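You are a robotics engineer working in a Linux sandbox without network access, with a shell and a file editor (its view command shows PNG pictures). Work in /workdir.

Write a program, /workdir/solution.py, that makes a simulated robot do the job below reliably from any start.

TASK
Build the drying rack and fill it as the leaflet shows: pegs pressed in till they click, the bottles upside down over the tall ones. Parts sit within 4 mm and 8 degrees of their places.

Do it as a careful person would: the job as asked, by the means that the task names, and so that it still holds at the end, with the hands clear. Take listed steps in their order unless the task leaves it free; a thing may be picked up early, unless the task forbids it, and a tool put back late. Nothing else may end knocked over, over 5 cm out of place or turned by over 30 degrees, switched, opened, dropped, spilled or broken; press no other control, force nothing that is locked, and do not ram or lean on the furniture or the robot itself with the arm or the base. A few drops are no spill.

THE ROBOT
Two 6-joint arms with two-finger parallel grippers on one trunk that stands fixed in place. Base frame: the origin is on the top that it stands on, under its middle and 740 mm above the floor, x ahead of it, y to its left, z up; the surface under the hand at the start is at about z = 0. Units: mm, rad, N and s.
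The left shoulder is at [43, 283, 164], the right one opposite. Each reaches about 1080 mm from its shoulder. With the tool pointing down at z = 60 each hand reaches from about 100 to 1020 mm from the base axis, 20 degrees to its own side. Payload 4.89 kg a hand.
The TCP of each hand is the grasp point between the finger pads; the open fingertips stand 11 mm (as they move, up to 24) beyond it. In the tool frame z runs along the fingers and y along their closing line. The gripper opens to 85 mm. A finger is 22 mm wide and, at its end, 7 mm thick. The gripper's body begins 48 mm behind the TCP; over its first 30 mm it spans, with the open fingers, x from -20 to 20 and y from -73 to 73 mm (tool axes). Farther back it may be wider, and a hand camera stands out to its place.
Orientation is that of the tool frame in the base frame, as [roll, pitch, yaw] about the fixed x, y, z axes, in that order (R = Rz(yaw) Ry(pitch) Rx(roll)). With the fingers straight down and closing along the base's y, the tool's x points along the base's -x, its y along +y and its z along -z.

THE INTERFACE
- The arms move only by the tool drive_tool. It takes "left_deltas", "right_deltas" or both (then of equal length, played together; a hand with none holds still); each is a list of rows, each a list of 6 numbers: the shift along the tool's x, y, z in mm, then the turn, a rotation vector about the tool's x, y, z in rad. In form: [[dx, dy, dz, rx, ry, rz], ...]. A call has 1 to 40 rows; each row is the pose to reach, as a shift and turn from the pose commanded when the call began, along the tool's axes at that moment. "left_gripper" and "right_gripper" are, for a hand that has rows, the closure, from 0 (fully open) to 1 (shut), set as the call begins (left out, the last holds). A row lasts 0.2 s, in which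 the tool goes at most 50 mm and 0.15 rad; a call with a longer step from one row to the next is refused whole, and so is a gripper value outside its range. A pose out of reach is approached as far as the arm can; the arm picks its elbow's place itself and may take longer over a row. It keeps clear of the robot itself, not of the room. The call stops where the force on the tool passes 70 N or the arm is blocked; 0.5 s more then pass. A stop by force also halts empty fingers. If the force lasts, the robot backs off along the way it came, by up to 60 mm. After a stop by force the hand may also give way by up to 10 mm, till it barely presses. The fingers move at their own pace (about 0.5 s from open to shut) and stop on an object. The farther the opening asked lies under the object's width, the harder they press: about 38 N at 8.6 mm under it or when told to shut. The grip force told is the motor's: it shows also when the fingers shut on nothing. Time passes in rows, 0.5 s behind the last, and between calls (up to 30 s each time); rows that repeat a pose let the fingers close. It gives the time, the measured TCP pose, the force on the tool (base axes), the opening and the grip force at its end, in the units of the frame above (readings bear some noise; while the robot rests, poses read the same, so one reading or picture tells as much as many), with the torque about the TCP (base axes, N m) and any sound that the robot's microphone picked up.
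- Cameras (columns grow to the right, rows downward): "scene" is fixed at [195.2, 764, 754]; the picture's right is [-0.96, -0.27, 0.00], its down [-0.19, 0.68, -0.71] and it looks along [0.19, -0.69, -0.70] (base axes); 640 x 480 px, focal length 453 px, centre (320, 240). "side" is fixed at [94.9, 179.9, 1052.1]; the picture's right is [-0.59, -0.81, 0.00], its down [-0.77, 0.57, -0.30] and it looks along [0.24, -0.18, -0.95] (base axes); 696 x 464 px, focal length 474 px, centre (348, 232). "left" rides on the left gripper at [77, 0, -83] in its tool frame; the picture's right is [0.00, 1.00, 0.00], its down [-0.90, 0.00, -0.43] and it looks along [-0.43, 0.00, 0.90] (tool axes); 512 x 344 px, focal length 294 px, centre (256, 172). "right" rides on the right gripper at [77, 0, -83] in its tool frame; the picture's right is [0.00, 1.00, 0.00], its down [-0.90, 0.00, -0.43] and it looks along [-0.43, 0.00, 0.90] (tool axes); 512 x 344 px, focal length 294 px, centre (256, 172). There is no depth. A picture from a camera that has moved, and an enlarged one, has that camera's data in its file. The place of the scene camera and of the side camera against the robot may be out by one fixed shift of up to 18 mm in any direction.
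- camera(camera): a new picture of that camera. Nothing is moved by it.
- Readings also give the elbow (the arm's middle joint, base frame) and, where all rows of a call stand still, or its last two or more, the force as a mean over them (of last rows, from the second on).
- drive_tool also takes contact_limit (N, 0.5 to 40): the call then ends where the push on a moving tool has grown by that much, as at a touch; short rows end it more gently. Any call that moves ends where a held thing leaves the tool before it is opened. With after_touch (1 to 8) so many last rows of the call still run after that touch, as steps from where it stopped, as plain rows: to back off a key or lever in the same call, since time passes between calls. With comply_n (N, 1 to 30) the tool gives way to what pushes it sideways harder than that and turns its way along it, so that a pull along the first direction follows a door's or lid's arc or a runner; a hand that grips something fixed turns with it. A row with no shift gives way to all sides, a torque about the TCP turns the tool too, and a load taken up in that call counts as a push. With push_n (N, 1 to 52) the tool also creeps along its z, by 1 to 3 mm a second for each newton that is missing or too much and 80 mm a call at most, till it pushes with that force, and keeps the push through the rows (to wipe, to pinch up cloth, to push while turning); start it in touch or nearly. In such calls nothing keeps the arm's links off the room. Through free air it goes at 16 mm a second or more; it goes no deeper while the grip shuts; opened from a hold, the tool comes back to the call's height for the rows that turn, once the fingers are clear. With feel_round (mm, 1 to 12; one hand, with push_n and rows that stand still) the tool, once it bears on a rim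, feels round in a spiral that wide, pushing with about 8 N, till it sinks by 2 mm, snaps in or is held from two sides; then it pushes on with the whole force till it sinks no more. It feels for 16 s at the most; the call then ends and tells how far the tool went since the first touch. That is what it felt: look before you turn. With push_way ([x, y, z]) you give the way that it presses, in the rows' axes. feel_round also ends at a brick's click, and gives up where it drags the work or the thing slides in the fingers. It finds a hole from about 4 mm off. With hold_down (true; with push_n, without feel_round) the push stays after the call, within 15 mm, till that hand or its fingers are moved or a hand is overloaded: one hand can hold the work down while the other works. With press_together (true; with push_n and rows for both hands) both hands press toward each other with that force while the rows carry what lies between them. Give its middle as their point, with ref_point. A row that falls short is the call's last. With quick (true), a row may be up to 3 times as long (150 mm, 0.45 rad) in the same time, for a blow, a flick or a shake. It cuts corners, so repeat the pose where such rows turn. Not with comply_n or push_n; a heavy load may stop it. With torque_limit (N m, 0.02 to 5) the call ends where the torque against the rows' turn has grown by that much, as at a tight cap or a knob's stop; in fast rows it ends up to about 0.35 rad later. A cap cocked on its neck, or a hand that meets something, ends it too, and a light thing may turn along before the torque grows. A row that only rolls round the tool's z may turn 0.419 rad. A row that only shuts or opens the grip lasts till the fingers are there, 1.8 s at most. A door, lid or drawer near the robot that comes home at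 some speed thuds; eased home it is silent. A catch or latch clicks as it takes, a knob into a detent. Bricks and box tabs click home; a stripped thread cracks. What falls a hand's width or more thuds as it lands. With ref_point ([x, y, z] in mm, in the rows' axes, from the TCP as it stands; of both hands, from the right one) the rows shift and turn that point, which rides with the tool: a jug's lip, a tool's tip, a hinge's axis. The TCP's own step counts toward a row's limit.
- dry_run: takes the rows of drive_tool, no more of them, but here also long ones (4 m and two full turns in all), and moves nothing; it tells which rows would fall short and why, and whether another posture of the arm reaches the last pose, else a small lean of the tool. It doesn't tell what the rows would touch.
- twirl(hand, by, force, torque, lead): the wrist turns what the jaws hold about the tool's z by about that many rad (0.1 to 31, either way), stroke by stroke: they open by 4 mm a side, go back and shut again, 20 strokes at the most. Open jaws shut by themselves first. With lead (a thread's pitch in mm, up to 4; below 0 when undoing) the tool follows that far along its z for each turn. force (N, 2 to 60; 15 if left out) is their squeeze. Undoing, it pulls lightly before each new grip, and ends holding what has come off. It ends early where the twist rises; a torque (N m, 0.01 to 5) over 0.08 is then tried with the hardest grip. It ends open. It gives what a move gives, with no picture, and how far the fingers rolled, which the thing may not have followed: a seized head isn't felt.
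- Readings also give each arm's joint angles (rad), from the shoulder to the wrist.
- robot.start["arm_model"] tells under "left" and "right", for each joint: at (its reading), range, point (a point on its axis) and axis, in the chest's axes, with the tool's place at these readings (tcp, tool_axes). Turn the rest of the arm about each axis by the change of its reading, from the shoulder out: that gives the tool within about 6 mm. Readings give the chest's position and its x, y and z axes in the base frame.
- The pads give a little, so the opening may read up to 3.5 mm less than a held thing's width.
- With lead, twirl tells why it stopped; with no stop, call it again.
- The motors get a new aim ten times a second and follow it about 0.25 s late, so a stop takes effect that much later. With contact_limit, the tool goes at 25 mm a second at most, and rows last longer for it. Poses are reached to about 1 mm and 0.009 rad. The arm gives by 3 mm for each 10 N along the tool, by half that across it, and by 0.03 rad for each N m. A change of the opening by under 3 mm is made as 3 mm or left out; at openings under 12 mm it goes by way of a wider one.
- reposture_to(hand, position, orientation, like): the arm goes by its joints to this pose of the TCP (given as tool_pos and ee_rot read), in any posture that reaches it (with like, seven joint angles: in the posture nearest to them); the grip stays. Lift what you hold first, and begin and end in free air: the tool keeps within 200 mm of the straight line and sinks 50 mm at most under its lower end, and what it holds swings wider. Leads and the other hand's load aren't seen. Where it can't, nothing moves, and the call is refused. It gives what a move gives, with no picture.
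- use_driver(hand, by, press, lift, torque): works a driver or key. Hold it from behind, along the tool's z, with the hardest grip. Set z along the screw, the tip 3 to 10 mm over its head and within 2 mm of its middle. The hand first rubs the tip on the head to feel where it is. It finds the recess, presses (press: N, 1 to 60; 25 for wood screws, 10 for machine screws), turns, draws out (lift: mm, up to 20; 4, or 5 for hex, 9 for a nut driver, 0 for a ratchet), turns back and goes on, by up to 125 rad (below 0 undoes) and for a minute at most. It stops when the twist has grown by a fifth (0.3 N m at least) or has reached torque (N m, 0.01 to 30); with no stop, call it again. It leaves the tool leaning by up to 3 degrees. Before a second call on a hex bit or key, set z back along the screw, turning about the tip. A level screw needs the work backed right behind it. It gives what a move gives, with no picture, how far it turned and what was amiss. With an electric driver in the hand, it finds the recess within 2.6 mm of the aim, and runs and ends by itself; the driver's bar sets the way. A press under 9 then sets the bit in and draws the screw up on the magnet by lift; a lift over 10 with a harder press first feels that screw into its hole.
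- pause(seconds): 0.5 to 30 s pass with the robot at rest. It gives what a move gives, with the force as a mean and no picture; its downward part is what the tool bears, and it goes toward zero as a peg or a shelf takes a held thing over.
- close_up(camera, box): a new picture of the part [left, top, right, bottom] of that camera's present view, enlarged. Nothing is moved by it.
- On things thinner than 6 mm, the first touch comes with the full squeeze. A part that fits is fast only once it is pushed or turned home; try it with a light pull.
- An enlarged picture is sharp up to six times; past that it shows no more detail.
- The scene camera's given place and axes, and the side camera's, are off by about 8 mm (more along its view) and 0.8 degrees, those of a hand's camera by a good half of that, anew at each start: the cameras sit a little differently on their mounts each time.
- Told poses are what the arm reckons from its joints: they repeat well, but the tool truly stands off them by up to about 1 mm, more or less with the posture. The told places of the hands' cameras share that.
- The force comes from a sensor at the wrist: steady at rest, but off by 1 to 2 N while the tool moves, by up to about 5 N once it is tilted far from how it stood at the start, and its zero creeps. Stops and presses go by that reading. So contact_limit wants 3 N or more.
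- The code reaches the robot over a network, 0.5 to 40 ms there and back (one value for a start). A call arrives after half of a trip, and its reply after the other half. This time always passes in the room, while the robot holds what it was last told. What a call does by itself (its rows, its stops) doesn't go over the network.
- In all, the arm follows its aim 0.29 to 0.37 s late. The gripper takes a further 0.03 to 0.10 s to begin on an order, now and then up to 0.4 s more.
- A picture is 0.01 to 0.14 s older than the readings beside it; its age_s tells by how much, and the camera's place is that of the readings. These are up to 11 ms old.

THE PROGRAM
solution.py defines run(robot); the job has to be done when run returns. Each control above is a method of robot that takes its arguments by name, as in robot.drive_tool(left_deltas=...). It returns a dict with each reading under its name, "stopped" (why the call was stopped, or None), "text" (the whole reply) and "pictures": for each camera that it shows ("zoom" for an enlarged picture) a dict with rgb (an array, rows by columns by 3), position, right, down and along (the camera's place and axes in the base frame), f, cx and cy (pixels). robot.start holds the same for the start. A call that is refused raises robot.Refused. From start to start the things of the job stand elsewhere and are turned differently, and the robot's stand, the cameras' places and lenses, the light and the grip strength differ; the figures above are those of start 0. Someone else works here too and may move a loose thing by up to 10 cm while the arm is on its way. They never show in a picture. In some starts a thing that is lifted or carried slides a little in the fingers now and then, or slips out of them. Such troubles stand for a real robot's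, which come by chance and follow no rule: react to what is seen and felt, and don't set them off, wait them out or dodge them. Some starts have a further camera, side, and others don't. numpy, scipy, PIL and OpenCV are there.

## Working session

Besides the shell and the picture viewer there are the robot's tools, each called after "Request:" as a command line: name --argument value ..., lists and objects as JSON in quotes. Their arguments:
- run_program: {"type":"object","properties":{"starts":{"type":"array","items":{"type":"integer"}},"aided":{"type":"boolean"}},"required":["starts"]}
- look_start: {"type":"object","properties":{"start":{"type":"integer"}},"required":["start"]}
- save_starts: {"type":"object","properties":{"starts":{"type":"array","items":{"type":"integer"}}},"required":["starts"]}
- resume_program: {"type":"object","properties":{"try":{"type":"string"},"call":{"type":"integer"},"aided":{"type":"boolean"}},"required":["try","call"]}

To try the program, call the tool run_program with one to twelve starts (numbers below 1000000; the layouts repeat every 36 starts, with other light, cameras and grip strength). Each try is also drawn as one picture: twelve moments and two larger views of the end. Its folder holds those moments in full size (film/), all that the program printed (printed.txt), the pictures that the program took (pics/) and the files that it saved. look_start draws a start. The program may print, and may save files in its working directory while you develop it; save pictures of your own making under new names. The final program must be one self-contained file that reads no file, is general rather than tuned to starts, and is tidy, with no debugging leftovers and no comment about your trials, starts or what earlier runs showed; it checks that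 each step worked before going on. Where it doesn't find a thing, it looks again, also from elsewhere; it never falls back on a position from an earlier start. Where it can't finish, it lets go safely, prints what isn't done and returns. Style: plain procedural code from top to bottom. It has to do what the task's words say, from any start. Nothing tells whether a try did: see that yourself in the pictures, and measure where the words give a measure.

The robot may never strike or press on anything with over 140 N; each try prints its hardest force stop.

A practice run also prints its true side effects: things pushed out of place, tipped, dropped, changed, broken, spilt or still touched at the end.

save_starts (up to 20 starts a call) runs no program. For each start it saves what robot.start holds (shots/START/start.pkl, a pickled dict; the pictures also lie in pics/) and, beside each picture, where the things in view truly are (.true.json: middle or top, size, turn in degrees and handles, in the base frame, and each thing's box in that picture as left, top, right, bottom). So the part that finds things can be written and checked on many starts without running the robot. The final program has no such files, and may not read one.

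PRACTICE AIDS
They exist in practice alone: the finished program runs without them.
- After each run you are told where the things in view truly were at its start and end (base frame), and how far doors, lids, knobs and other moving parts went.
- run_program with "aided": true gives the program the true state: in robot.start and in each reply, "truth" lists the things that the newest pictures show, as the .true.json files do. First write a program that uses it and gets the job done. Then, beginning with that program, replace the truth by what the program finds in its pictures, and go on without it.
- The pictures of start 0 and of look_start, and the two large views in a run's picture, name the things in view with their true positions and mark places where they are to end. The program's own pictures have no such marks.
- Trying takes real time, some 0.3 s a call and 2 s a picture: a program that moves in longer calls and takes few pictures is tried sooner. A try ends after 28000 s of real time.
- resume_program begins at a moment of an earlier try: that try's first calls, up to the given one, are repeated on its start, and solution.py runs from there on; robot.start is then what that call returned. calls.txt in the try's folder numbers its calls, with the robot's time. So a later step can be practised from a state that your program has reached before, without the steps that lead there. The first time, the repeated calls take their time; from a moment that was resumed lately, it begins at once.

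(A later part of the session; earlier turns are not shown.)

```bash
cd /workdir; cat dev/p4_finding.py; cat dev/p5_planning.py
```

```text
# ---------------------------------------------------------------- finding things

def known(kind):
    return [thing for thing in job["things"] if thing["kind"] == kind]


def place_of(thing):
    return thing["pose"][:3, 3]


def forget(thing):
    job["things"] = [other for other in job["things"] if other is not thing]


def is_clear(thing):
    return thing["match"] > 0.5 and thing["in sight"] > 0.45


def upended(thing):
    return dict(thing, pose=thing["pose"] @ turn(np.pi * X))


def blobs(mask, least):
    """The pixels of each patch of a mask that is not too small, the largest first."""
    _, labels, stats, _ = cv2.connectedComponentsWithStats(np.uint8(mask))
    found = []
    for label in np.argsort(-stats[1:, 4])[:(stats[1:, 4] > least).sum()] + 1:
        left, top, width, height = stats[label, :4]
        found.append(np.argwhere(labels[top:top + height, left:left + width] == label)[:, ::-1] + (left, top))
    return found


def find_tray(view):
    """The tray, if all of it shows; and the middle of the largest teal patch."""
    for pixels in blobs((colour_map(view, "teal") > 0.5) & ~view["robot"], 3000)[:1]:
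        middle, size, degrees = cv2.minAreaRect(np.float32(on_level(view, pixels, TRAY_RIM)[:, :2]))
        short = turn(np.radians(degrees + 90 * (size[0] > size[1])) * Z)[:3, 0]
        tray = {"kind": "tray", "pose": frame(np.r_[middle, 0], Z, short * np.sign(short[0]))}
        tray = fit(tray, [view], (8, 5, 3, 2), (30, 30, 4, 0.001))
        return tray if is_clear(tray) and np.allclose(sorted(size), np.multiply(TRAY_HALF, 2), atol=25) else None, middle
    return None, None


def find_deck(view):
    """The deck, by the pattern of its sockets; or None."""
    sockets = np.column_stack([YELLOW_SOCKETS + GREEN_SOCKETS, np.full(7, SOCKET_HEIGHT)])
    level = BOARD[2][1] + DECK_THICKNESS
    spots = [[on_level(view, pixels.mean(0), level + SOCKET_HEIGHT) for pixels in
              blobs((colour_map(view, colour) > 0.5) & ~view["robot"], 40)[:20]] for colour in ("yellow", "green")]
    poses = []
    for yellow, green, a, b in itertools.product(*spots, sockets[:4], sockets[4:]):
        if abs(np.linalg.norm(green - yellow) - np.linalg.norm(b - a)) < 7:
            poses.append(frame((green + yellow) / 2, Z, green - yellow) @ np.linalg.inv(frame((a + b) / 2, Z, b - a)))
    if not poses:
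        return None
    pixels = project(view, apply(np.array(poses), (sockets[:, None] + 5.5 * ROUND[::3]).reshape(-1, 3)))[0]
    votes = (sample(colour_map(view, "yellow"), pixels[:, :32]).sum(1)
             + sample(colour_map(view, "green"), pixels[:, 32:]).sum(1))
    deck = fit({"kind": "deck", "pose": poses[np.argmax(votes)]}, [view], (6, 4, 3, 2), (30, 30, 8, 0.05))
    return deck if is_clear(deck) and votes.max() > 22 else None


def find_leaflet(views, tray):
    """The leaflet, which leans somewhere behind the tray; or None."""
    tries = [{"kind": "leaflet", "pose": tray["pose"] @ frame(LEAFLET_MIDDLE + y * Y, LEAFLET_FACING)}
             for y in range(-90, 91, 30)]
    best = max((fit(leaflet, views, (25, 15, 8, 4, 2), (20, 40, 2, 0.01)) for leaflet in tries), key=lambda t: t["match"])
    return best if best["match"] > 0.3 else None


def silhouette(view, thing, only_coloured=False):
    """A mask of the pixels that a part covers."""
    kind = thing["kind"]
    rims = [apply(thing["pose"], radius * ROUND + (height - LENGTH[kind] / 2) * Z) for height, radius in OUTLINES[kind]]
    if kind in RINGS:
        return paint(view, [np.r_[rims[0], rims[1]]]) & ~(paint(view, [rims[2]]) & paint(view, [rims[3]]))
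    parts = [np.r_[a, b] for a, b in zip(rims, rims[1:])]
    if only_coloured and kind == "brush":
        return paint(view, parts[:1]) & ~paint(view, parts[2:])
    return paint(view, parts)


def ground(point):
    """The height of the board, the deck or the table under a point."""
    for thing, spans, height in [(deck, [(-h, h) for h in DECK_HALF], place_of(deck)[2]) for deck in known("deck")] + [
            (tray, BOARD[:2], BOARD[2][1]) for tray in known("tray")]:
        local = apply(np.linalg.inv(thing["pose"]), [point])[0]
        if all(low < value < high for value, (low, high) in zip(local, spans)):
            return height
    return 0.0


def guesses(view, kind, evidence, pixels):
    """Ways for a part to stand or lie that would explain a patch of its colour, the likeliest first."""
    stances = [(Z, LENGTH[kind] / 2)] + [(axis, RADIUS[kind]) for axis in ROUND[:12] if kind != "seal"]
    middle, found = pixels.mean(0), []
    floor = ground(on_level(view, middle, 20)) + 8 * (kind == "seal")
    for axis, height in stances:
        place = on_level(view, middle, floor + height)
        shape = silhouette(view, {"kind": kind, "pose": frame(place, axis)}, only_coloured=True)
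        left, top, width, tall = cv2.boundingRect(shape)
        scale = project(view, [place])[1][0]
        shrink = min(1.0, scale / (1.0 if kind in RINGS else RADIUS[kind] / 5))
        if min(width, tall) * shrink < 4:
            continue
        low, high = np.maximum(pixels.min(0) - (width, tall), 0), pixels.max(0) + (width, tall)
        patch = cv2.resize(evidence[low[1]:high[1], low[0]:high[0]], None, None, shrink, shrink, cv2.INTER_AREA)
        shape = cv2.resize(np.float32(shape[top:top + tall, left:left + width]), None, None, shrink, shrink, cv2.INTER_AREA)
        shape = np.pad(shape, 4)
        band = cv2.dilate(shape, np.ones((7, 7))) - cv2.dilate(shape, np.ones((3, 3)))
        response = cv2.filter2D(patch, -1, shape / shape.sum() - 0.6 * band / band.sum(), anchor=(4, 4),
                                borderType=cv2.BORDER_CONSTANT)
        _, score, _, corner = cv2.minMaxLoc(response)
        moved = np.divide(corner, shrink) + low - (left, top)
        found.append((score + 0.1 * min(shape.sum() / shrink ** 2 / len(pixels), 1),
                      {"kind": kind, "pose": frame(on_level(view, middle + moved, floor + height), axis)}))
    return [thing for score, thing in sorted(found, key=lambda entry: -entry[0]) if score > 0.36]


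def best_fit(candidates, views, **options):
    """The best of some poses of a part, each tried both ways round."""
    if candidates[0]["kind"] not in RINGS:
        candidates = candidates + [upended(thing) for thing in candidates]
    return max((fit(thing, views, **options) for thing in candidates), key=lambda t: t["match"] + 0.2 * t["in sight"])


def detect(view, kind, explained):
    """Add the parts of a kind that show in a view outside the explained pixels, and mark their pixels too."""
    member = colour_map(view, COLOUR[kind])
    for _ in range(2):
        count = len(job["things"])
        for pixels in blobs((member > 0.5) & ~explained, 25)[:25]:
            place = on_level(view, pixels.mean(0), 20)
            area = (~explained[tuple(pixels.T[::-1])]).sum() * project(view, [place])[1][0] ** 2
            if not (0.4 * RADIUS[kind] ** 2 + 70 < area < 60000 and -60 < place[0] < 800 and abs(place[1]) < 900):
                continue
            candidates = guesses(view, kind, np.where(explained, 0, member - 0.5), pixels)[:2]
            thing = best_fit(candidates, [view]) if candidates else None
            if thing and is_clear(thing) and distances(thing["pose"][None, :3, 3], room_solids(but=None) if kind not in RINGS else [])[0] > -2:
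                job["things"].append(dict(thing, views=[view]))
                explained |= cv2.dilate(silhouette(view, thing), np.ones((5, 5))) > 0
        if len(job["things"]) == count:
            break


def scan(view):
    """Bring what is known of the loose parts up to date with a view."""
    for thing in [thing for thing in job["things"] if "views" in thing]:
        again = fit(thing, [view], (4, 2, 1.5), (4, 4, 3, 0.1))
        if is_clear(again):
            thing["views"] = thing["views"][-1:] + [view]
            thing.update(fit(thing, thing["views"], (3, 2, 1.2)))
        elif again["in sight"] > 0.7 and again["match"] < 0.35:
            forget(thing)
    explained = view["robot"].copy()
    for thing in job["things"]:
        if thing["kind"] in OUTLINES:
            mask = silhouette(view, thing)
        else:
            solids = part_solids(thing)
            mask = paint(view, [corners(solid) for solid in (solids[2:] if thing["kind"] == "deck" else solids)])
        explained |= cv2.dilate(mask, np.ones((5, 5))) > 0
    for kind in ("bottle", "brush", "green peg", "holder", "yellow peg", "seal", "collar"):
        detect(view, kind, explained)


def balance_colours(view, tray):
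    """Take the colour cast of a camera from the bare board beside the tray."""
    spots = [(x, y, BOARD[2][1]) for x in np.r_[-118:-85:8, 90:180:8] for y in range(-120, 121, 8)]
    pixels = np.int32(project(view, apply(tray["pose"], spots))[0])
    pixels = pixels[((pixels >= 0) & (pixels < view["rgb"].shape[1::-1])).all(1)]
    wood = np.median(view["rgb"][tuple(pixels.T[::-1])][~view["robot"][tuple(pixels.T[::-1])]], 0)
    job["balance"][view["hand"]] = WOOD * wood[1] / wood
    view["maps"].clear()


def set_fixtures(tray):
    """The table, the furniture and all that is fixed on the board, from the place of the tray."""
    pose = shifted(tray["pose"], -place_of(tray)[2] * Z)
    job["fixtures"] = [box(np.eye(4), ((-900, 900), (-2000, 2000), (-100, 0)))]
    job["fixtures"] += [box(pose, spans) for spans in [BOARD] + RAILS + CHOCKS + FURNITURE]
    job["fixtures"] += [cylinder(*apply(pose, [(x, y, 0), (x, y, top)]), radius) for x, y, radius, top in STANDS]


# ---------------------------------------------------------------- choosing how to look, grip and hand over

def viewpoint(hand, point, distance, tilt, dislike=None):
    """A posture from which a hand camera sees a point, and one for the other arm; or None.

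    The line of sight is about tilt degrees off the vertical. dislike gives a cost for poses of the camera.
    """
    tilts = np.unique(np.clip(tilt + np.array([-15, 0, 15, 30]), 0, 80))
    choices = [(lean, np.sin(np.radians(lean)) * way + np.cos(np.radians(lean)) * Z, heading)
               for lean in tilts for way in ROUND[::2 if lean else 24] for heading in ROUND[::2]]
    lenses = np.array([frame(point + distance * sight, -sight, heading) for _, sight, heading in choices]) @ turn(-0.1 * X)
    joints = inverse(hand, lenses @ np.linalg.inv(CAMERA))
    costs = effort(posture(hand), joints) + np.abs([choice[0] - tilt for choice in choices]) / 6
    costs = np.where(in_range(joints), costs + (dislike(lenses) if dislike else 0), np.inf)
    order = np.argsort(costs)[:np.isfinite(costs).sum()]
    shares, room = np.linspace(0.1, 1 - 30 / distance, 14), room_solids()
    rays = lenses[:, None, :3, 3] + shares[:, None] * (point - lenses[:, None, :3, 3])
    postures = [posture(OTHER[hand])] + (PARKED if job["load"][OTHER[hand]] is None else [])
    for parked in postures:
        other = other_arm(hand, parked)
        for some in np.array_split(order, len(order) // 40 + 1):
            limbs = forward(hand, joints[some])[1]
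            arms = [limb_distances(rays[some], limbs[:, i]) - LIMB_RADII[i] for i in range(5)]
            some = some[(np.min(arms + [distances(rays[some], other[0])], 0) > 30 * shares).all(1)
                        & (distances(rays[some], room + other[1]) > 0).all(1)] if len(some) else some
            if len(some):
                free = leeway(hand, joints[some], FULL_GAP, room, other, travelling=True)
                good = (free[:, :4].min(1) >= 0) & (free[:, 4] > -40)
                if good.any():
                    return joints[some[good][0]], parked
    return None


def look_from(hand, point, distance, tilt, dislike=None):
    """Turn a hand camera to a point; tells whether that could be done."""
    found = viewpoint(hand, np.array(point, float), distance, tilt, dislike)
    if found is not None:
        go(hand, found[0], FULL_GAP, found[1])
    return found is not None


@functools.lru_cache(None)
def grips(kind):
    """Ways to hold a part: its poses in the tool frame, and for each how poor the hold is, the angle in degrees
    by which the tool is off the top of the part, and how much of the top is left free."""
    tip = fingertip(WIDTH[kind])
    if kind == "deck":
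        poses = np.array([frame((0, 0, tip + 9), -Z, side * Y) @ turn(0 * Z, -np.mean(TAB[0]) * X) for side in (1, -1)])
        return poses, np.zeros(2), np.zeros(2), np.zeros(2)
    length, (low, high) = LENGTH[kind], SHANK[kind]
    pitches = np.array([0, 180] + [side * pitch for pitch in (15, 30, 45, 55, 65, 78, 90, 102, 115, 125, 135, 150, 165)
                                   for side in (1, -1)])
    depths = np.r_[-4:6, 7, 10, 14, 18] if RADIUS[kind] < 8 else np.r_[0:5, 6, 9, 12, 15, 18, 22]
    choices = np.array(list(itertools.product(pitches, np.arange(0, length + 1, max(length // 16, 2)), depths)), float)
    pitch, height, depth = choices.T
    axes = np.outer(np.sin(np.radians(pitch)), X) - np.outer(np.cos(np.radians(pitch)), Z)
    places = np.outer(tip - depth, Z) + (length / 2 - height)[:, None] * axes
    _, first = np.unique(np.column_stack([pitch, places]).round(), axis=0, return_index=True)
    poses = turn(np.outer(np.pi - np.radians(pitch[first]), Y), places[first])
    heights = np.arange(low + 0.25, high, 0.5)
    line = apply(poses, np.outer(heights - length / 2, Z))
    covered = (np.abs(line[..., 0]) < 10.5) & (line[..., 2] < tip - 0.7) & (line[..., 2] > tip - 36)
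    bite, middle = covered.sum(1) / 2, (covered * heights).sum(1) / np.maximum(covered.sum(1), 1)
    inside = np.where(covered, np.minimum(tip - line[..., 2], 11 - np.abs(line[..., 0])), 0).max(1)
    local = np.linalg.inv(poses)
    balls = hand_balls(WIDTH[kind])
    palm = (distances(apply(local, balls[:, :3]), part_solids({"kind": kind, "pose": np.eye(4)})) - balls[:, 3]).min(1)
    free_top = length / 2 - apply(local, finger_points(WIDTH[kind])[:, :3])[..., 2].max(1)
    poor = (2.5 * np.maximum(1 - bite / min(high - low, 26), 0) + np.abs(middle - length / 2) / 60
            + 2 * np.maximum(1 - inside / min(0.7 * RADIUS[kind], 10, high - low), 0))
    good = (bite >= LEAST_BITE[kind]) & (inside > 2.2) & (palm > 1)
    return poses[good], poor[good], np.abs(pitch[first][good]), free_top[good]


def lead_in(pose, rise):
    """Poses of the tool from a part's place outward: straight up first, then back along the tool."""
    ups = np.array([up * Z for up in np.linspace(0, rise, int(rise / 16) + 2)])
    backs = rise * Z - np.outer(np.linspace(0, max(115 - rise, 20), 4)[1:], pose[:3, 2])
    return np.array([shifted(pose, offset) for offset in np.r_[ups, backs]])


def reaches(hand, poses, opening, room):
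    """The postures of an arm along these poses, and one for the other arm; or None if it cannot go there."""
    joints = inverse(hand, poses)
    if in_range(joints).all() and leeway(hand, joints, opening, room).min() >= 0:
        parked = aside(hand, joints, opening)
        if parked is not None:
            return joints, parked
    return None


def finger_room(poses, opening, solids):
    """How far the fingers at each pose are from the solids."""
    points = finger_points(opening)[:, :3]
    return np.concatenate([distances(apply(some, points), solids).min(1)
                           for some in np.array_split(poses, len(poses) // 300 + 1)])


def spins(kind, count=24):
    return turn(np.outer(np.arange(1 if kind == "deck" else count) * 2 * np.pi / count, Z))


def ways_to_put(hand, kind, grip, target):
    """How a hand can bring a part that it holds to its place, the best way first."""
    room, poses = room_solids(), target @ spins(kind) @ np.linalg.inv(grip)
    joints = inverse(hand, poses)
    for play_room in (8, 4.5):
        opening = WIDTH[kind] + play_room
        spare = finger_room(shifted(poses, 1.5 * Z), opening + 6, room)
        costs = np.where(in_range(joints), effort(posture(hand), joints) - 0.5 * np.minimum(spare, 3), np.inf)
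        for index in np.argsort(costs)[:np.isfinite(costs).sum()]:
            found = reaches(hand, shifted(lead_in(poses[index], LEAD_IN[kind]), 1.0 * Z), opening, room)
            if found is not None:
                yield {"pose": poses[index], "opening": opening, "joints": found[0], "parked": found[1]}


def ways_to_take(thing, play_room):
    """Grips on a lying or standing part that leave the fingers room, with the hand, the use and the cost of each."""
    kind, room = thing["kind"], room_solids(but=thing)
    holds, poor, pitch, free_top = grips(kind)
    level = frame(place_of(thing), thing["pose"][:3, 2], thing["pose"][:3, 0] if kind == "deck" else Z)
    poses = (level @ spins(kind))[:, None] @ np.linalg.inv(holds)
    lean = np.degrees(np.arccos(np.clip(-poses[..., 2, 2], -1, 1)))
    spin, hold = np.nonzero((lean < 57) & (np.abs(poses[..., 2, 1]) < (0.6 if kind not in RINGS else 0.3)))
    tips = [(x, y, fingertip(WIDTH[kind])) for x in (-11, 11) for y in np.array([-0.5, 0.5]) * WIDTH[kind]]
    low = distances(apply(poses[spin, hold], tips), room).min(1) < 1
    spin, hold = spin[~low], hold[~low]
    poses, lean, opening = poses[spin, hold], lean[spin, hold], WIDTH[kind] + play_room
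    wanted_top = min(0.4 * LENGTH[kind], 40)
    uses = {"put": np.where(pitch <= 55, (pitch / 22) ** 2, np.inf),
            "hand over": np.where(free_top > 0.7 * wanted_top, 4 + 5 * np.maximum(1 - free_top / wanted_top, 0), np.inf),
            "lay aside": np.full(len(holds), 30.0)}
    groups = spin * 1000 + np.round(np.degrees(np.arctan2(holds[hold, 0, 2], holds[hold, 2, 2]))) % 360
    spare, options = np.full(len(poses), np.nan), []
    for use, extra in uses.items():
        costs = poor[hold] + extra[hold] + (lean / 30) ** 2 + 6 * poses[:, 2, 1] ** 2
        order = np.argsort(costs)[:np.isfinite(costs).sum()]
        for group in np.unique(groups[order]):
            members = order[groups[order] == group]
            for some in np.array_split(members, len(members) // 12 + 1):
                new = some[np.isnan(spare[some])]
                if len(new):
                    tight = finger_room(poses[new], opening, room) < 1
                    spare[new] = np.where(tight, -1, finger_room(shifted(poses[new], 3 * Z), opening + 5, room))
                if (spare[some] > -1).any():
                    total = np.where(spare[some] > -1, costs[some] - 0.3 * np.minimum(spare[some], 2), np.inf)
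                    options.append((total.min(), use, poses[some[np.argmin(total)]], holds[hold[some[np.argmin(total)]]]))
                    break
    ways = []
    for hand in HANDS if options else ():
        joints = inverse(hand, np.array([option[2] for option in options]))
        ways += [{"cost": cost + 0.25 * effort(PARKED[0], q), "use": use, "pose": pose, "grip": grip, "hand": hand,
                  "opening": opening} for (cost, use, pose, grip), q in zip(options, joints) if in_range(q)]
    return sorted(ways, key=lambda way: way["cost"])


def way_to_hand_over(giver, kind, grip, target):
    """Where and how the other hand can take a part over, so that it can then put it in; or None."""
    taker, opening = OTHER[giver], WIDTH[kind] + 10
    holds, poor, pitch, _ = [column[grips(kind)[2] <= 45] for column in grips(kind)]
    relative = ((grip @ spins(kind, 8))[:, None] @ np.linalg.inv(holds)).reshape(-1, 4, 4)
    holds, crossed = np.tile(holds, (8, 1, 1)), np.abs(relative[:, 1, 1])
    order = np.argsort(np.tile(poor + (pitch / 15) ** 2, 8) + 0.5 * crossed)
    giving, balls = gripper_solids(np.eye(4), WIDTH[kind] + 4) + gripper_solids(np.eye(4), opening), hand_balls(opening)
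    random, room, tried = job["random"], room_solids(), []
    backs = turn(0 * ROUND[:4], np.outer([0, -20, -45, -70], Z))
    for some in np.array_split(order, len(order) // 150 + 1):
        some = some[finger_room(relative[some], opening - 4, giving) > 2.5]
        for index in some[(distances(apply(relative[some], balls[:, :3]), giving) - balls[:, 3]).min(1) > 5] if len(some) else ():
            if len(tried) > 7:
                return None
            if any(np.allclose(relative[index, :3, :3], earlier, atol=0.01) for earlier in tried):
                continue
            tried.append(relative[index, :3, :3])
            put = next(ways_to_put(taker, kind, holds[index], target), None)
            if put is None:
                continue
            places = random.uniform((270, -200, 230), (470, 200, 420), (5000, 3))
            poses = turn(Rotation.random(5000, random).as_rotvec(), places) @ np.linalg.inv(grip)
            mine, yours = inverse(giver, poses), inverse(taker, poses @ relative[index])
            costs = effort(PARKED[0], mine) + effort(put["joints"][-1], yours)
            costs = np.where(in_range(mine) & in_range(yours), costs, np.inf)
            for pose in poses[np.argsort(costs)[:min(np.isfinite(costs).sum(), 40)]]:
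                mine, yours = inverse(giver, pose @ backs), inverse(taker, pose @ relative[index] @ backs)
                if not (in_range(mine - 0.08) & in_range(mine + 0.08) & in_range(yours - 0.08) & in_range(yours + 0.08)).all():
                    continue
                free = np.r_[leeway(giver, mine, opening, room, other_arm(giver, yours[0], opening)),
                             leeway(taker, yours, opening, room, other_arm(taker, mine[0], opening))]
                if free[:, 0].min() > 15 and free[:, 1:3].min() > 5 and free[:, 3].min() > 0:
                    return {"giver": mine[0], "taker": yours[-1], "grip": holds[index], "opening": opening,
                            "relative": relative[index]}
    return None


def plan(thing, target, failed=()):
    """The best way to take a part such that it can be brought to its place; or None."""
    kind, room, fallback = thing["kind"], room_solids(but=thing), None
    for play_room in (8, 4.5):
        tries = 0
        for way in ways_to_take(thing, play_room):
            if any(hand == way["hand"] and np.allclose(pose[:3, :3], way["pose"][:3, :3], atol=0.1) for hand, pose in failed):
                continue
            if way["use"] == "hand over" and tries > 12 or way["use"] == "lay aside" and fallback:
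                continue
            found = reaches(way["hand"], lead_in(way["pose"], LEAD_IN[kind]), way["opening"], room)
            if found is None:
                continue
            way["joints"], way["parked"] = found
            if way["use"] == "lay aside":
                fallback = way
                continue
            tries += way["use"] == "hand over"
            kept = job["things"]
            forget(thing)
            if way["use"] == "put":
                onward = next(ways_to_put(way["hand"], kind, way["grip"], target), None)
            else:
                onward = way["meeting"] = way_to_hand_over(way["hand"], kind, way["grip"], target)
            job["things"] = kept
            if onward is not None:
                return way
    return fallback
```

```bash
cd /workdir; cat dev/off.py; cat dev/vs.py; cat dev/t8.py; cat dev/e5.py; cat truth.py
```

```text
# offline harness
import sys,time; sys.path.insert(0,'/workdir/dev'); sys.path.insert(0,'/workdir')
from vs import *
import os
for p in sorted(glob.glob('/workdir/dev/p[0-9]_*.py')): exec(compile(open(p).read(),p,'exec'))
np.set_printoptions(suppress=True,precision=2,linewidth=170)
def reset():
    job.clear(); job.update(things=[],fixtures=[],load={h:None for h in HANDS},random=np.random.default_rng(0),correction={h:np.eye(4) for h in HANDS},balance={h:np.ones(3) for h in HANDS},focal={h:293.9 for h in HANDS})
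reset()
def from_shot(p):
    now={}
    for h in HANDS:
        now[h+'_tool_pos']=p['tool'][h][:3,3]; now[h+'_ee_rot']=Rotation.from_matrix(p['tool'][h][:3,:3]).as_euler('xyz'); now[h+'_joint angles']=np.insert(p['q'][h],2,0); now[h+'_finger_gap']=p['gap'][h]
    job['now']=now; return make_view(p['cam'],p,p['rgb'])
def from_view(v):
    job['now']=v['now']; m=v['mount']
    w=make_view(v['hand'],dict(position=m[:3,3],along=m[:3,2],right=m[:3,0],f=v['f'],cx=v['centre'][0],cy=v['centre'][1]),v['rgb']); return w
def draw(view,things,reach=1.2,crop=None,up=1):
    im=view['rgb'].copy(); e=cv2.morphologyEx(view['robot'].astype(np.uint8),cv2.MORPH_GRADIENT,np.ones((3,3)))>0; im[e]=(255,0,255)
    im=cv2.resize(im,None,fx=up,fy=up,interpolation=cv2.INTER_CUBIC); allp=[]
    for t in things:
        P,N,o,c,f,sh=find_edges(t,view,[],reach)
        if not len(P): continue
        for p,q,cc in zip(project(view,P)[0],project(view,P+N*o[:,None])[0],c):
            cv2.circle(im,tuple(np.int32(((p+.5)*up-.5)*8)),8,(255,0,0),-1,cv2.LINE_AA,3)
        allp.append(project(view,P)[0]*up)
    if crop and allp:
        a=np.concatenate(allp); lo=np.maximum(a.min(0)-crop,0).astype(int); hi=(a.max(0)+crop).astype(int); im=im[lo[1]:hi[1],lo[0]:hi[0]]
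    return im
import sys,pickle,cv2,numpy as np,glob
sys.path.insert(0,'/workdir')
def load(p):
    V=pickle.load(open(p,'rb'))
    for v in V:
        if v['rgb'].ndim<3: v['rgb']=cv2.imdecode(v['rgb'],1)
    return V
def sheet(ims,cols,out='/workdir/m.png',w=512,labels=None):
    h=int(w*344/512); rows=-(-len(ims)//cols); M=np.zeros((rows*h,cols*w,3),np.uint8)
    for i,im in enumerate(ims):
        if im.ndim==2: im=np.dstack([im]*3)
        s=min(w/im.shape[1],h/im.shape[0]); im=cv2.resize(np.ascontiguousarray(im).astype(np.uint8),(int(im.shape[1]*s),int(im.shape[0]*s)),interpolation=cv2.INTER_AREA)
        cv2.putText(im,str(labels[i] if labels else i),(3,12),0,0.42,(255,255,0),1,cv2.LINE_AA)
        M[i//cols*h:i//cols*h+im.shape[0],i%cols*w:i%cols*w+im.shape[1]]=im
    cv2.imwrite(out,M[...,::-1])
if __name__=='__main__':
    V=load(sys.argv[1]); idx=eval(sys.argv[3]) if len(sys.argv)>3 else range(len(V))
    sheet([V[i]['rgb'] for i in idx],int(sys.argv[2]),labels=[f"{i} {V[i]['hand']} {V[i].get('tag','')}" for i in idx])
exec(open('/workdir/dev/off.py').read())
from truth import truth
def world(s,stage):
    reset(); job['now']={}
    for h in HANDS:
        T=forward(h,PARKED[0])[0]; job['now'].update({h+'_tool_pos':T[:3,3],h+'_ee_rot':Rotation.from_matrix(T[:3,:3]).as_euler('xyz'),h+'_joint angles':np.insert(PARKED[0],2,0),h+'_finger_gap':85.})
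    T=truth(s); seal=max([t['centre'] for t in T if 'seal' in t['name']],key=lambda c:c[1]); tp=frame([seal[0]+5,seal[1]+180,0])
    tray={'kind':'tray','pose':tp}; set_fixtures(tray); leaf={'kind':'leaflet','pose':tp@frame(LEAFLET_MIDDLE,LEAFLET_FACING)}
    job['things']=[tray,leaf,{'kind':'deck','pose':shifted(tp,24*Z)}]
    for t in T:
        kind=next((k for k in ('holder','bottle','collar','seal','brush','green peg','yellow peg') if k in t['name']),None)
        if kind is None: continue
        lying=t['tilt']>45; y=np.radians(t['yaw'])
        ax=np.array([np.cos(y),np.sin(y),0])*(1 if hash(s)%2 else -1) if lying else (-Z if kind=='bottle' else Z)
        job['things'].append({'kind':kind,'pose':frame(np.array(t['centre'])+(0.5*Z if lying else 0),ax),'views':[]})
    return tp
def tgt(kind,deck,i):
    xy={'green peg':GREEN_SOCKETS,'yellow peg':YELLOW_SOCKETS,'holder':[HOLDER_SEAT],'collar':YELLOW_SOCKETS[:2],'seal':YELLOW_SOCKETS[2:],'bottle':GREEN_SOCKETS,'brush':[HOLDER_SEAT]}[kind][i]
    return deck@frame(list(xy)+[LENGTH[kind]/2+(3 if kind=='brush' else 0)])
if __name__=='__main__':
  print(forward('right',PARKED[0])[0][:3,3],{k:len(grips(k)[0]) for k in OUTLINES})
  for s in eval(sys.argv[1]):
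    world(s,0); deck=known('deck')[0]['pose']; out=[]
    for kind in ('green peg','yellow peg','holder','collar','seal','bottle','brush'):
        for i,t in enumerate(known(kind)):
            t0=time.time(); w=plan(t,tgt(kind,deck,i)); dt=time.time()-t0
            if w is None: out.append(f'{kind[:3]} NONE {place_of(t)}')
            else:
                lean=angle(w['pose'][:3,2],-Z); m=w.get('meeting')
                out.append(f"{kind[:3]} {w['hand'][0]}{w['use'][0]}{lean:.0f}"+(f"/{angle(m['grip'][:3,2],-Z):.0f}" if m else '')+('t' if w['opening']<WIDTH[kind]+6 else '')+('' if np.allclose(w['parked'],PARKED[0]) else 'P')+(f' {dt:.1f}s' if dt>1.5 else ''))
            forget(t); job['things'].append({'kind':kind,'pose':tgt(kind,deck,i)})
    print(s,'; '.join(out),flush=True)

import pickle,time
CAMERA = frame((77, 0, -83), z=(-0.4302, 0, 0.9028), x=Y)
views=[]
def picture(hand, box):
    r=job['robot'].close_up(camera=hand, box=[float(b) for b in box])
    shot=r['pictures']['zoom']
    return shot, r.get('truth')
def wide(hand,tag=''):
    tiles=[[picture(hand,(u,v,u+256,v+172)) for u in (0,256)] for v in (0,172)]
    s=tiles[0][0][0]
    views.append(dict(hand=hand,tag=tag,rgb=np.vstack([np.hstack([t[0]['rgb'] for t in row]) for row in tiles]),mount=frame(s['position'],s['along'],s['right']),f=s['f'],centre=np.array([s['cx'],s['cy']]),
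        centres=[(t[0]['cx'],t[0]['cy']) for row in tiles for t in row],now={k:v for k,v in job['now'].items() if k not in('pictures','text','truth')},truth=tiles[0][0][1]))
def viewpoint(hand,point,dist,tilts=(0,15,30),w=1.0):
    C=[]
    for t in tilts:
        for az in (np.arange(8)*np.pi/4 if t else [0]):
            d=np.array([np.sin(np.radians(t))*np.cos(az),np.sin(np.radians(t))*np.sin(az),np.cos(np.radians(t))])
            for r in np.arange(12)*np.pi/6:
                C.append((frame(np.array(point)+d*dist,-d,[np.cos(r),np.sin(r),0])@turn([-0.08,0,0])@np.linalg.inv(CAMERA),t))
    P=np.array([c[0] for c in C]); Q=inverse(hand,P); t=np.array([c[1] for c in C]); ok=in_range(Q); Q=Q[ok]; t=t[ok]
    ok=leeway(hand,Q,85,room_solids(),other_arm(hand),travelling=True)>0; Q=Q[ok]; t=t[ok]
    P,limbs=forward(hand,Q); eye=(P@CAMERA)[:,:3,3]; sh=np.linspace(0.15,0.9,10)
    rays=eye[:,None]+sh[:,None]*(np.array(point)-eye)[:,None]
    free=np.min([limb_distances(rays,limbs[:,i])-LIMB_RADII[i] for i in range(5)]+[distances(rays,sum(other_arm(hand),[]))],0)
    ok=(free>35*sh).all(1); Q=Q[ok]; t=t[ok]
    return Q[np.argmin(effort(posture(hand),Q)+w*t/10)]
def run(robot):
    job.update(robot=robot, now=robot.start, things=[], fixtures=[], load={h:None for h in HANDS}, random=np.random.default_rng(0))
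    tr=[t for t in robot.start['truth'] if 'tray' in t['name']]
    job['fixtures']=[box(np.eye(4),((480,900),(-400,450),(0,290))),box(np.eye(4),((680,900),(-2000,2000),(0,2000))),box(np.eye(4),((350,900),(-2000,-490),(490,2000))),box(np.eye(4),((630,900),(225,2000),(305,2000)))]
    for hand,s in (('left',1),('right',-1)):
        for p,d in (([330,s*150,0],500),([300,s*480,0],460),([130,s*280,0],420),([300,s*300,0],300)):
            try:
                travel(hand,viewpoint(hand,p,d,(0,15,30,40))); wide(hand,str(p))
            except Exception as e: print(hand,p,repr(e))
        if hand=='left': travel(hand,viewpoint(hand,[300,480,0],460))
    for v in views: v['rgb']=cv2.imencode('.png',v['rgb'])[1]
    pickle.dump(views,open('views.pkl','wb'))
import json,pickle
def truth(s):
    th={}
    for c in ['scene','side','left','right']:
        for t in json.load(open(f'shots/{s}/pics/000_{c}.true.json'))['things']:
            th[(t['name'],tuple(t['centre']))]=t
    return list(th.values())
if __name__=='__main__':
    names=['white peg deck','small blue bottle','black collar','orange seal','teal brush holder','pink neck brush','tall green peg','short yellow peg']
    for n in names:
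        print(n)
        for s in range(36):
            print(' ',s,' | '.join('%4d %4d %3d y%4d t%3d'%(*t['centre'],t['yaw'],t['tilt']) for t in truth(s) if t['name']==n), set(tuple(t['size']) for t in truth(s) if t['name']==n) if s<3 else '')
```

View /workdir/start0/pics/000_scene.png

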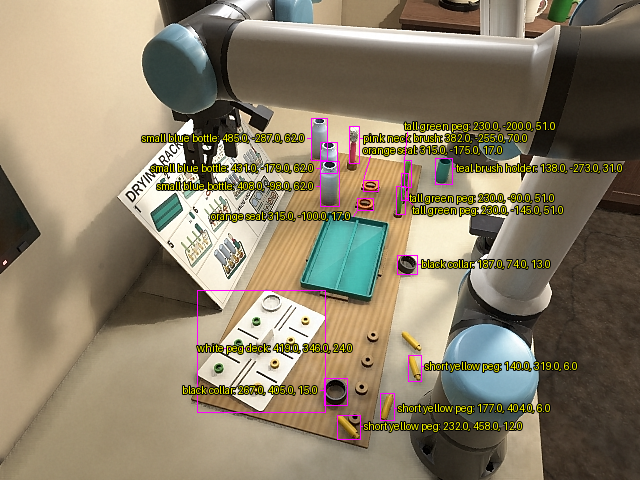

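View /workdir/start0/pics/000_side.png

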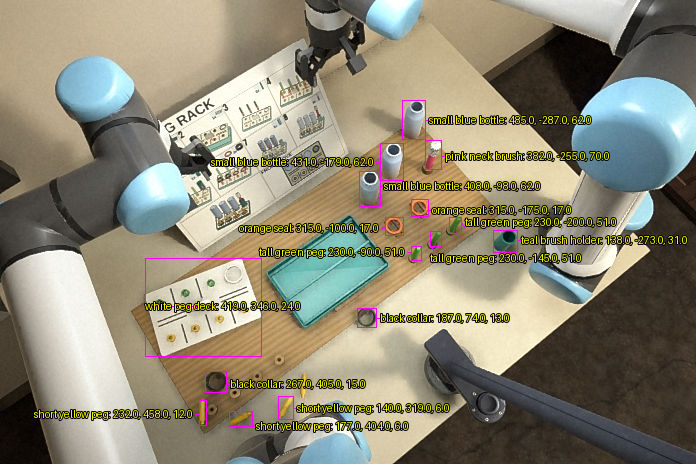

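```bash
cd /workdir; (python3 dev/t8.py "range(0,18)" > /tmp/a.txt 2>&1 &) ; python3 dev/t8.py "range(18,36)" > /tmp/b.txt 2>&1; sleep 15; cat /tmp/a.txt /tmp/b.txt
```

```text
[ 430.37 -412.34  348.96] {'green peg': 4557, 'yellow peg': 4172, 'holder': 5042, 'collar': 2382, 'seal': 978, 'bottle': 2791, 'brush': 865}
0 gre rp0; gre rp0; gre rp0; yel rh35/0P; yel lh35/0; yel NONE [177.  404.    6.5]; hol lp0P; col rp0; col lp0; sea rp0; sea rp0; bot rh0/0; bot rh0/0; bot rh0/0; bru rp0
1 gre rp0; gre rp0; gre lp0P; yel lh25/0; yel rh0/0P; yel rh12/0P; hol rp15; col rp0; col lp0; sea rp0; sea rp0; bot rh0/0; bot rh0/0; bot rh0/0; bru rp0
2 gre rp0; gre rp0; gre rp0; yel rh25/0P; yel rp35tP; yel rh12/0P; hol rp15; col rp0; col lp0; sea rp0; sea rp0 1.7s; bot lh0/0; bot rh0/0; bot rh0/0; bru rp0
3 gre rp0; gre rp0; gre lp0P; yel rh25/0P; yel rh12/0P; yel rh25/0tP; hol rp15; col rp0; col rp15P; sea rp0; sea rp0; bot rh0/0; bot rh0/0; bot rh25/0; bru rp0
4 gre rp0; gre rp0; gre rp0; yel lh0/0; yel rl12P; yel rh0/0; hol lp0P; col rp15; col rp0P; sea rp0; sea rp0 2.3s; bot lh0/0; bot rh0/0; bot rh0/0; bru rp0
5 gre rp0; gre rp0; gre lp0P; yel lh0/0; yel rh25/0P; yel rh0/0P; hol rp15; col rp0P; col lp0; sea rp0; sea rp0 1.7s; bot rh0/0; bot rh0/0; bot rh0/0; bru rp0
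6 gre rp0; gre rp0; gre rp0; yel lh12/0; yel rh25/0P; yel rp45P; hol lp0P; col rp0; col lp0; sea rp0; sea rp0; bot lh0/0; bot rh0/0; bot rh0/0; bru rp0
7 gre rp0; gre lp0P; gre lp0P; yel rp45P; yel lp45; yel lp45; hol rp15; col rp0P; col lp0; sea rp0; sea lp0 1.9s; bot rh0/0; bot rh0/0; bot rh0/0; bru rp0
8 gre rp0; gre rp0; gre lp0P; yel lh0/0; yel rh0/0P; yel rh0/0P; hol rp15; col rp0; col lp0; sea rp0; sea rp0; bot rh0/0; bot rh0/0; bot rh0/0; bru rp0
9 gre rp0; gre rp0; gre rp0; yel rp45P; yel rh19/0P; yel rh12/0P; hol lh0/0P; col rp0; col lp0; sea rp0; sea rp0 1.9s; bot lh0/0; bot rh0/0; bot rh25/0; bru rp0
10 gre lp0P; gre rp15; gre rp15; yel lh0/0; yel lh0/0; yel rh0/0P; hol rp15; col rp0P; col lp0; sea rp0; sea rp0; bot rh0/0; bot rh0/0; bot rh0/0; bru rp0
11 gre rp0; gre rp0; gre lp0P; yel rh0/0P; yel lh0/0; yel rh0/0P; hol rp15; col rp0P; col lp0; sea rp0; sea rp0; bot rh0/0; bot rh0/0; bot rh0/0; bru rp0
12 gre rp0; gre rp0; gre rp0; yel rh25/0tP; yel rh12/0P; yel rh12/0P; hol lp0; col rp0P; col rp0; sea rp0; sea rp0 1.7s; bot lh0/0; bot rh0/0; bot rh0/0; bru rp0
13 gre rp0; gre rp0; gre rp0; yel rh0/0; yel NONE [161.  371.    6.5]; yel rh0/0; hol lp0P; col rp0; col rp0P; sea rp0; sea rp0 1.9s; bot lh0/0; bot rh0/0; bot rh0/0; bru rp0
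14 gre rp0; gre rp0; gre lp0P; yel rh0/0; yel lh0/0; yel rh0/0P; hol rp15; col rp15P; col lp0; sea rp0; sea rp0; bot rh0/0; bot rh0/0; bot rh0/0; bru rp0
15 gre rp0; gre rp0; gre lp0P; yel lh0/0; yel lh12/0; yel rh0/0P; hol lp0P; col rp15P; col lp0; sea rp0; sea rp0; bot rh0/0; bot rh0/0; bot rh0/0; bru rp0
16 gre rp0; gre rp0; gre lp0P; yel lp45; yel lp45; yel rh0/0P; hol rp15; col rp0P; col lp0; sea rp0; sea rp0; bot rh0/0; bot rh0/0; bot rh0/0; bru rp0
17 gre rp0; gre rp0; gre rp0; yel rh12/0; yel rp35P; yel rh25/0P; hol lp0P; col lp15; col rp0P; sea rp0; sea rp0 1.8s; bot rh0/0; bot rh0/0; bot rh0/0; bru rp0
[ 430.37 -412.34  348.96] {'green peg': 4557, 'yellow peg': 4172, 'holder': 5042, 'collar': 2382, 'seal': 978, 'bottle': 2791, 'brush': 865}
18 gre rp0; gre rp0; gre rp0; yel rh12/0P; yel lh0/0; yel rh12/0P; hol lp0P; col rp0P; col lp0; sea rp0; sea rp0; bot lh0/0; bot rh0/0; bot rh0/0; bru rp0
19 gre rp0; gre rp0; gre lp0P; yel rh0/0; yel rh0/0; yel rh0/0P; hol lp15P; col rp0P; col rp30P 2.5s; sea rp0; sea ll30 2.2s; bot rh0/0; bot rh0/0; bot rh0/0; bru rp0
20 gre rp0; gre rp0; gre lp0P; yel lh0/0; yel rh12/0P; yel rh0/0P; hol rp15; col rp0P; col lp0; sea rp0; sea rp0; bot rh0/0; bot rh0/0; bot rh0/0; bru rp0
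21 gre rp0; gre rp0; gre lp0P; yel rh0/0; yel lh12/0; yel rh0/0P; yel rh12/0P; col rp0; col lp0; sea rp0; sea rp0; bot rh0/0; bot rh0/0; bot rh0/0; bru rp0
22 gre rp0; gre rp0; gre lp0P; yel rh0/0P; yel lh0/0; yel rh25/0P; hol lh0/0P; col rp0P; col lp0; sea rp0; sea rp0; bot rh0/0; bot rh0/0; bot rh0/0; bru rp0
23 gre rp0; gre rp0; gre rp0; yel lh45/0; yel rh0/0; yel lh12/0; hol rp0; col rp15P; col rp0P; sea rp0; sea rp0; bot rh0/0; bot rh0/0; bot rh0/0; bru rp0
24 gre rp0; gre rp0; gre lp0P; yel rh15/0P; yel lp45; yel lh12/0; hol lh0/0P; col rp0; col lp0; sea rp0; sea rp0; bot rh0/0; bot rh0/0; bot rh0/0; bru rp0
25 gre rp0; gre rp0; gre lp0P; yel NONE [185.  343.    6.5]; yel rh0/0P; yel lh12/0; hol lp0P; col rp0; col lp0; sea rp0; sea rp0; bot rh0/0; bot rh0/0; bot rh0/0; bru rp0
26 gre rp0; gre rp0; gre rp0; yel lh35/0; yel rh12/0P; yel rh25/0P; hol rp0; col rp0; col lp0; sea rp0; sea rp0; bot lh0/0; bot rh15/0 2.5s; bot rh0/0; bru rp0
27 gre rp0; gre lp0P; gre lp0P; yel rh12/0P; yel rh0/0P; yel rh19/0tP; hol lp15P; col rp0P; col lp0; sea rp0; sea lp0 2.2s; bot lh0/0; bot rh12/0; bot rh0/0; bru rp0
28 gre rp0; gre rp0; gre lp0P; yel rh0/0; yel NONE [200.  369.   12.5]; yel rh0/0P; hol lp0; col rp0P; col lp0; sea rp0; sea rp0; bot rh0/0; bot rh0/0; bot rh0/0; bru rp0
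29 gre rp0; gre rp0; gre lp0P; yel rh0/0P; yel rl12P; yel rh25/0P; hol rp15; col rp0; col lp0; sea rp0; sea rp0; bot rh0/0; bot rh0/0; bot rh0/0; bru rp0
30 gre rp0; gre rp0; gre lp0P; yel lh0/0; yel rl0P; yel rh0/0P; hol rp0; col rp0; col lp0; sea rp0; sea rp0; bot lh0/0; bot rh0/0; bot rh0/0; bru rp0
31 gre rp0; gre rp0; gre lp0P; yel rh0/0P; yel rh0/0; yel rh0/0P; hol rp15; col rp0; col lp0; sea rp0; sea rp0; bot rh0/0; bot rh12/0; bot rh0/0; bru rp0
32 gre rp0; gre rp0; gre rp0; yel lh12/0; yel rh0/0P; yel lh12/0; hol lp0P; col rp0P; col lp0; sea rp0; sea rp0 1.5s; bot rh0/0; bot rh0/0; bot rh0/0; bru rp0
33 gre rp0; gre rp0; gre rp0; yel rh35/0; yel NONE [186.  346.    6.5]; yel rh19/0P; hol rp0; col lp15; col rp0P; sea rp0; sea rp0 1.9s; bot lh0/0; bot rh0/0; bot rh0/0; bru rp0
34 gre rp0; gre rp0; gre rp0; yel NONE [243.  397.   12.5]; yel lp45; yel rh0/0; hol lp0P; col rp15P; col rp0; sea rp0; sea rp0; bot lh0/0; bot rh0/0; bot rh0/0; bru rp0
35 gre rp0; gre rp0; gre lp0P; yel rh0/0; yel ll12; yel rh0/0P; hol rp15; col rp0; col lp0; sea rp0; sea rp0; bot lh0/0; bot rh0/0; bot rh0/0; bru rp0
```

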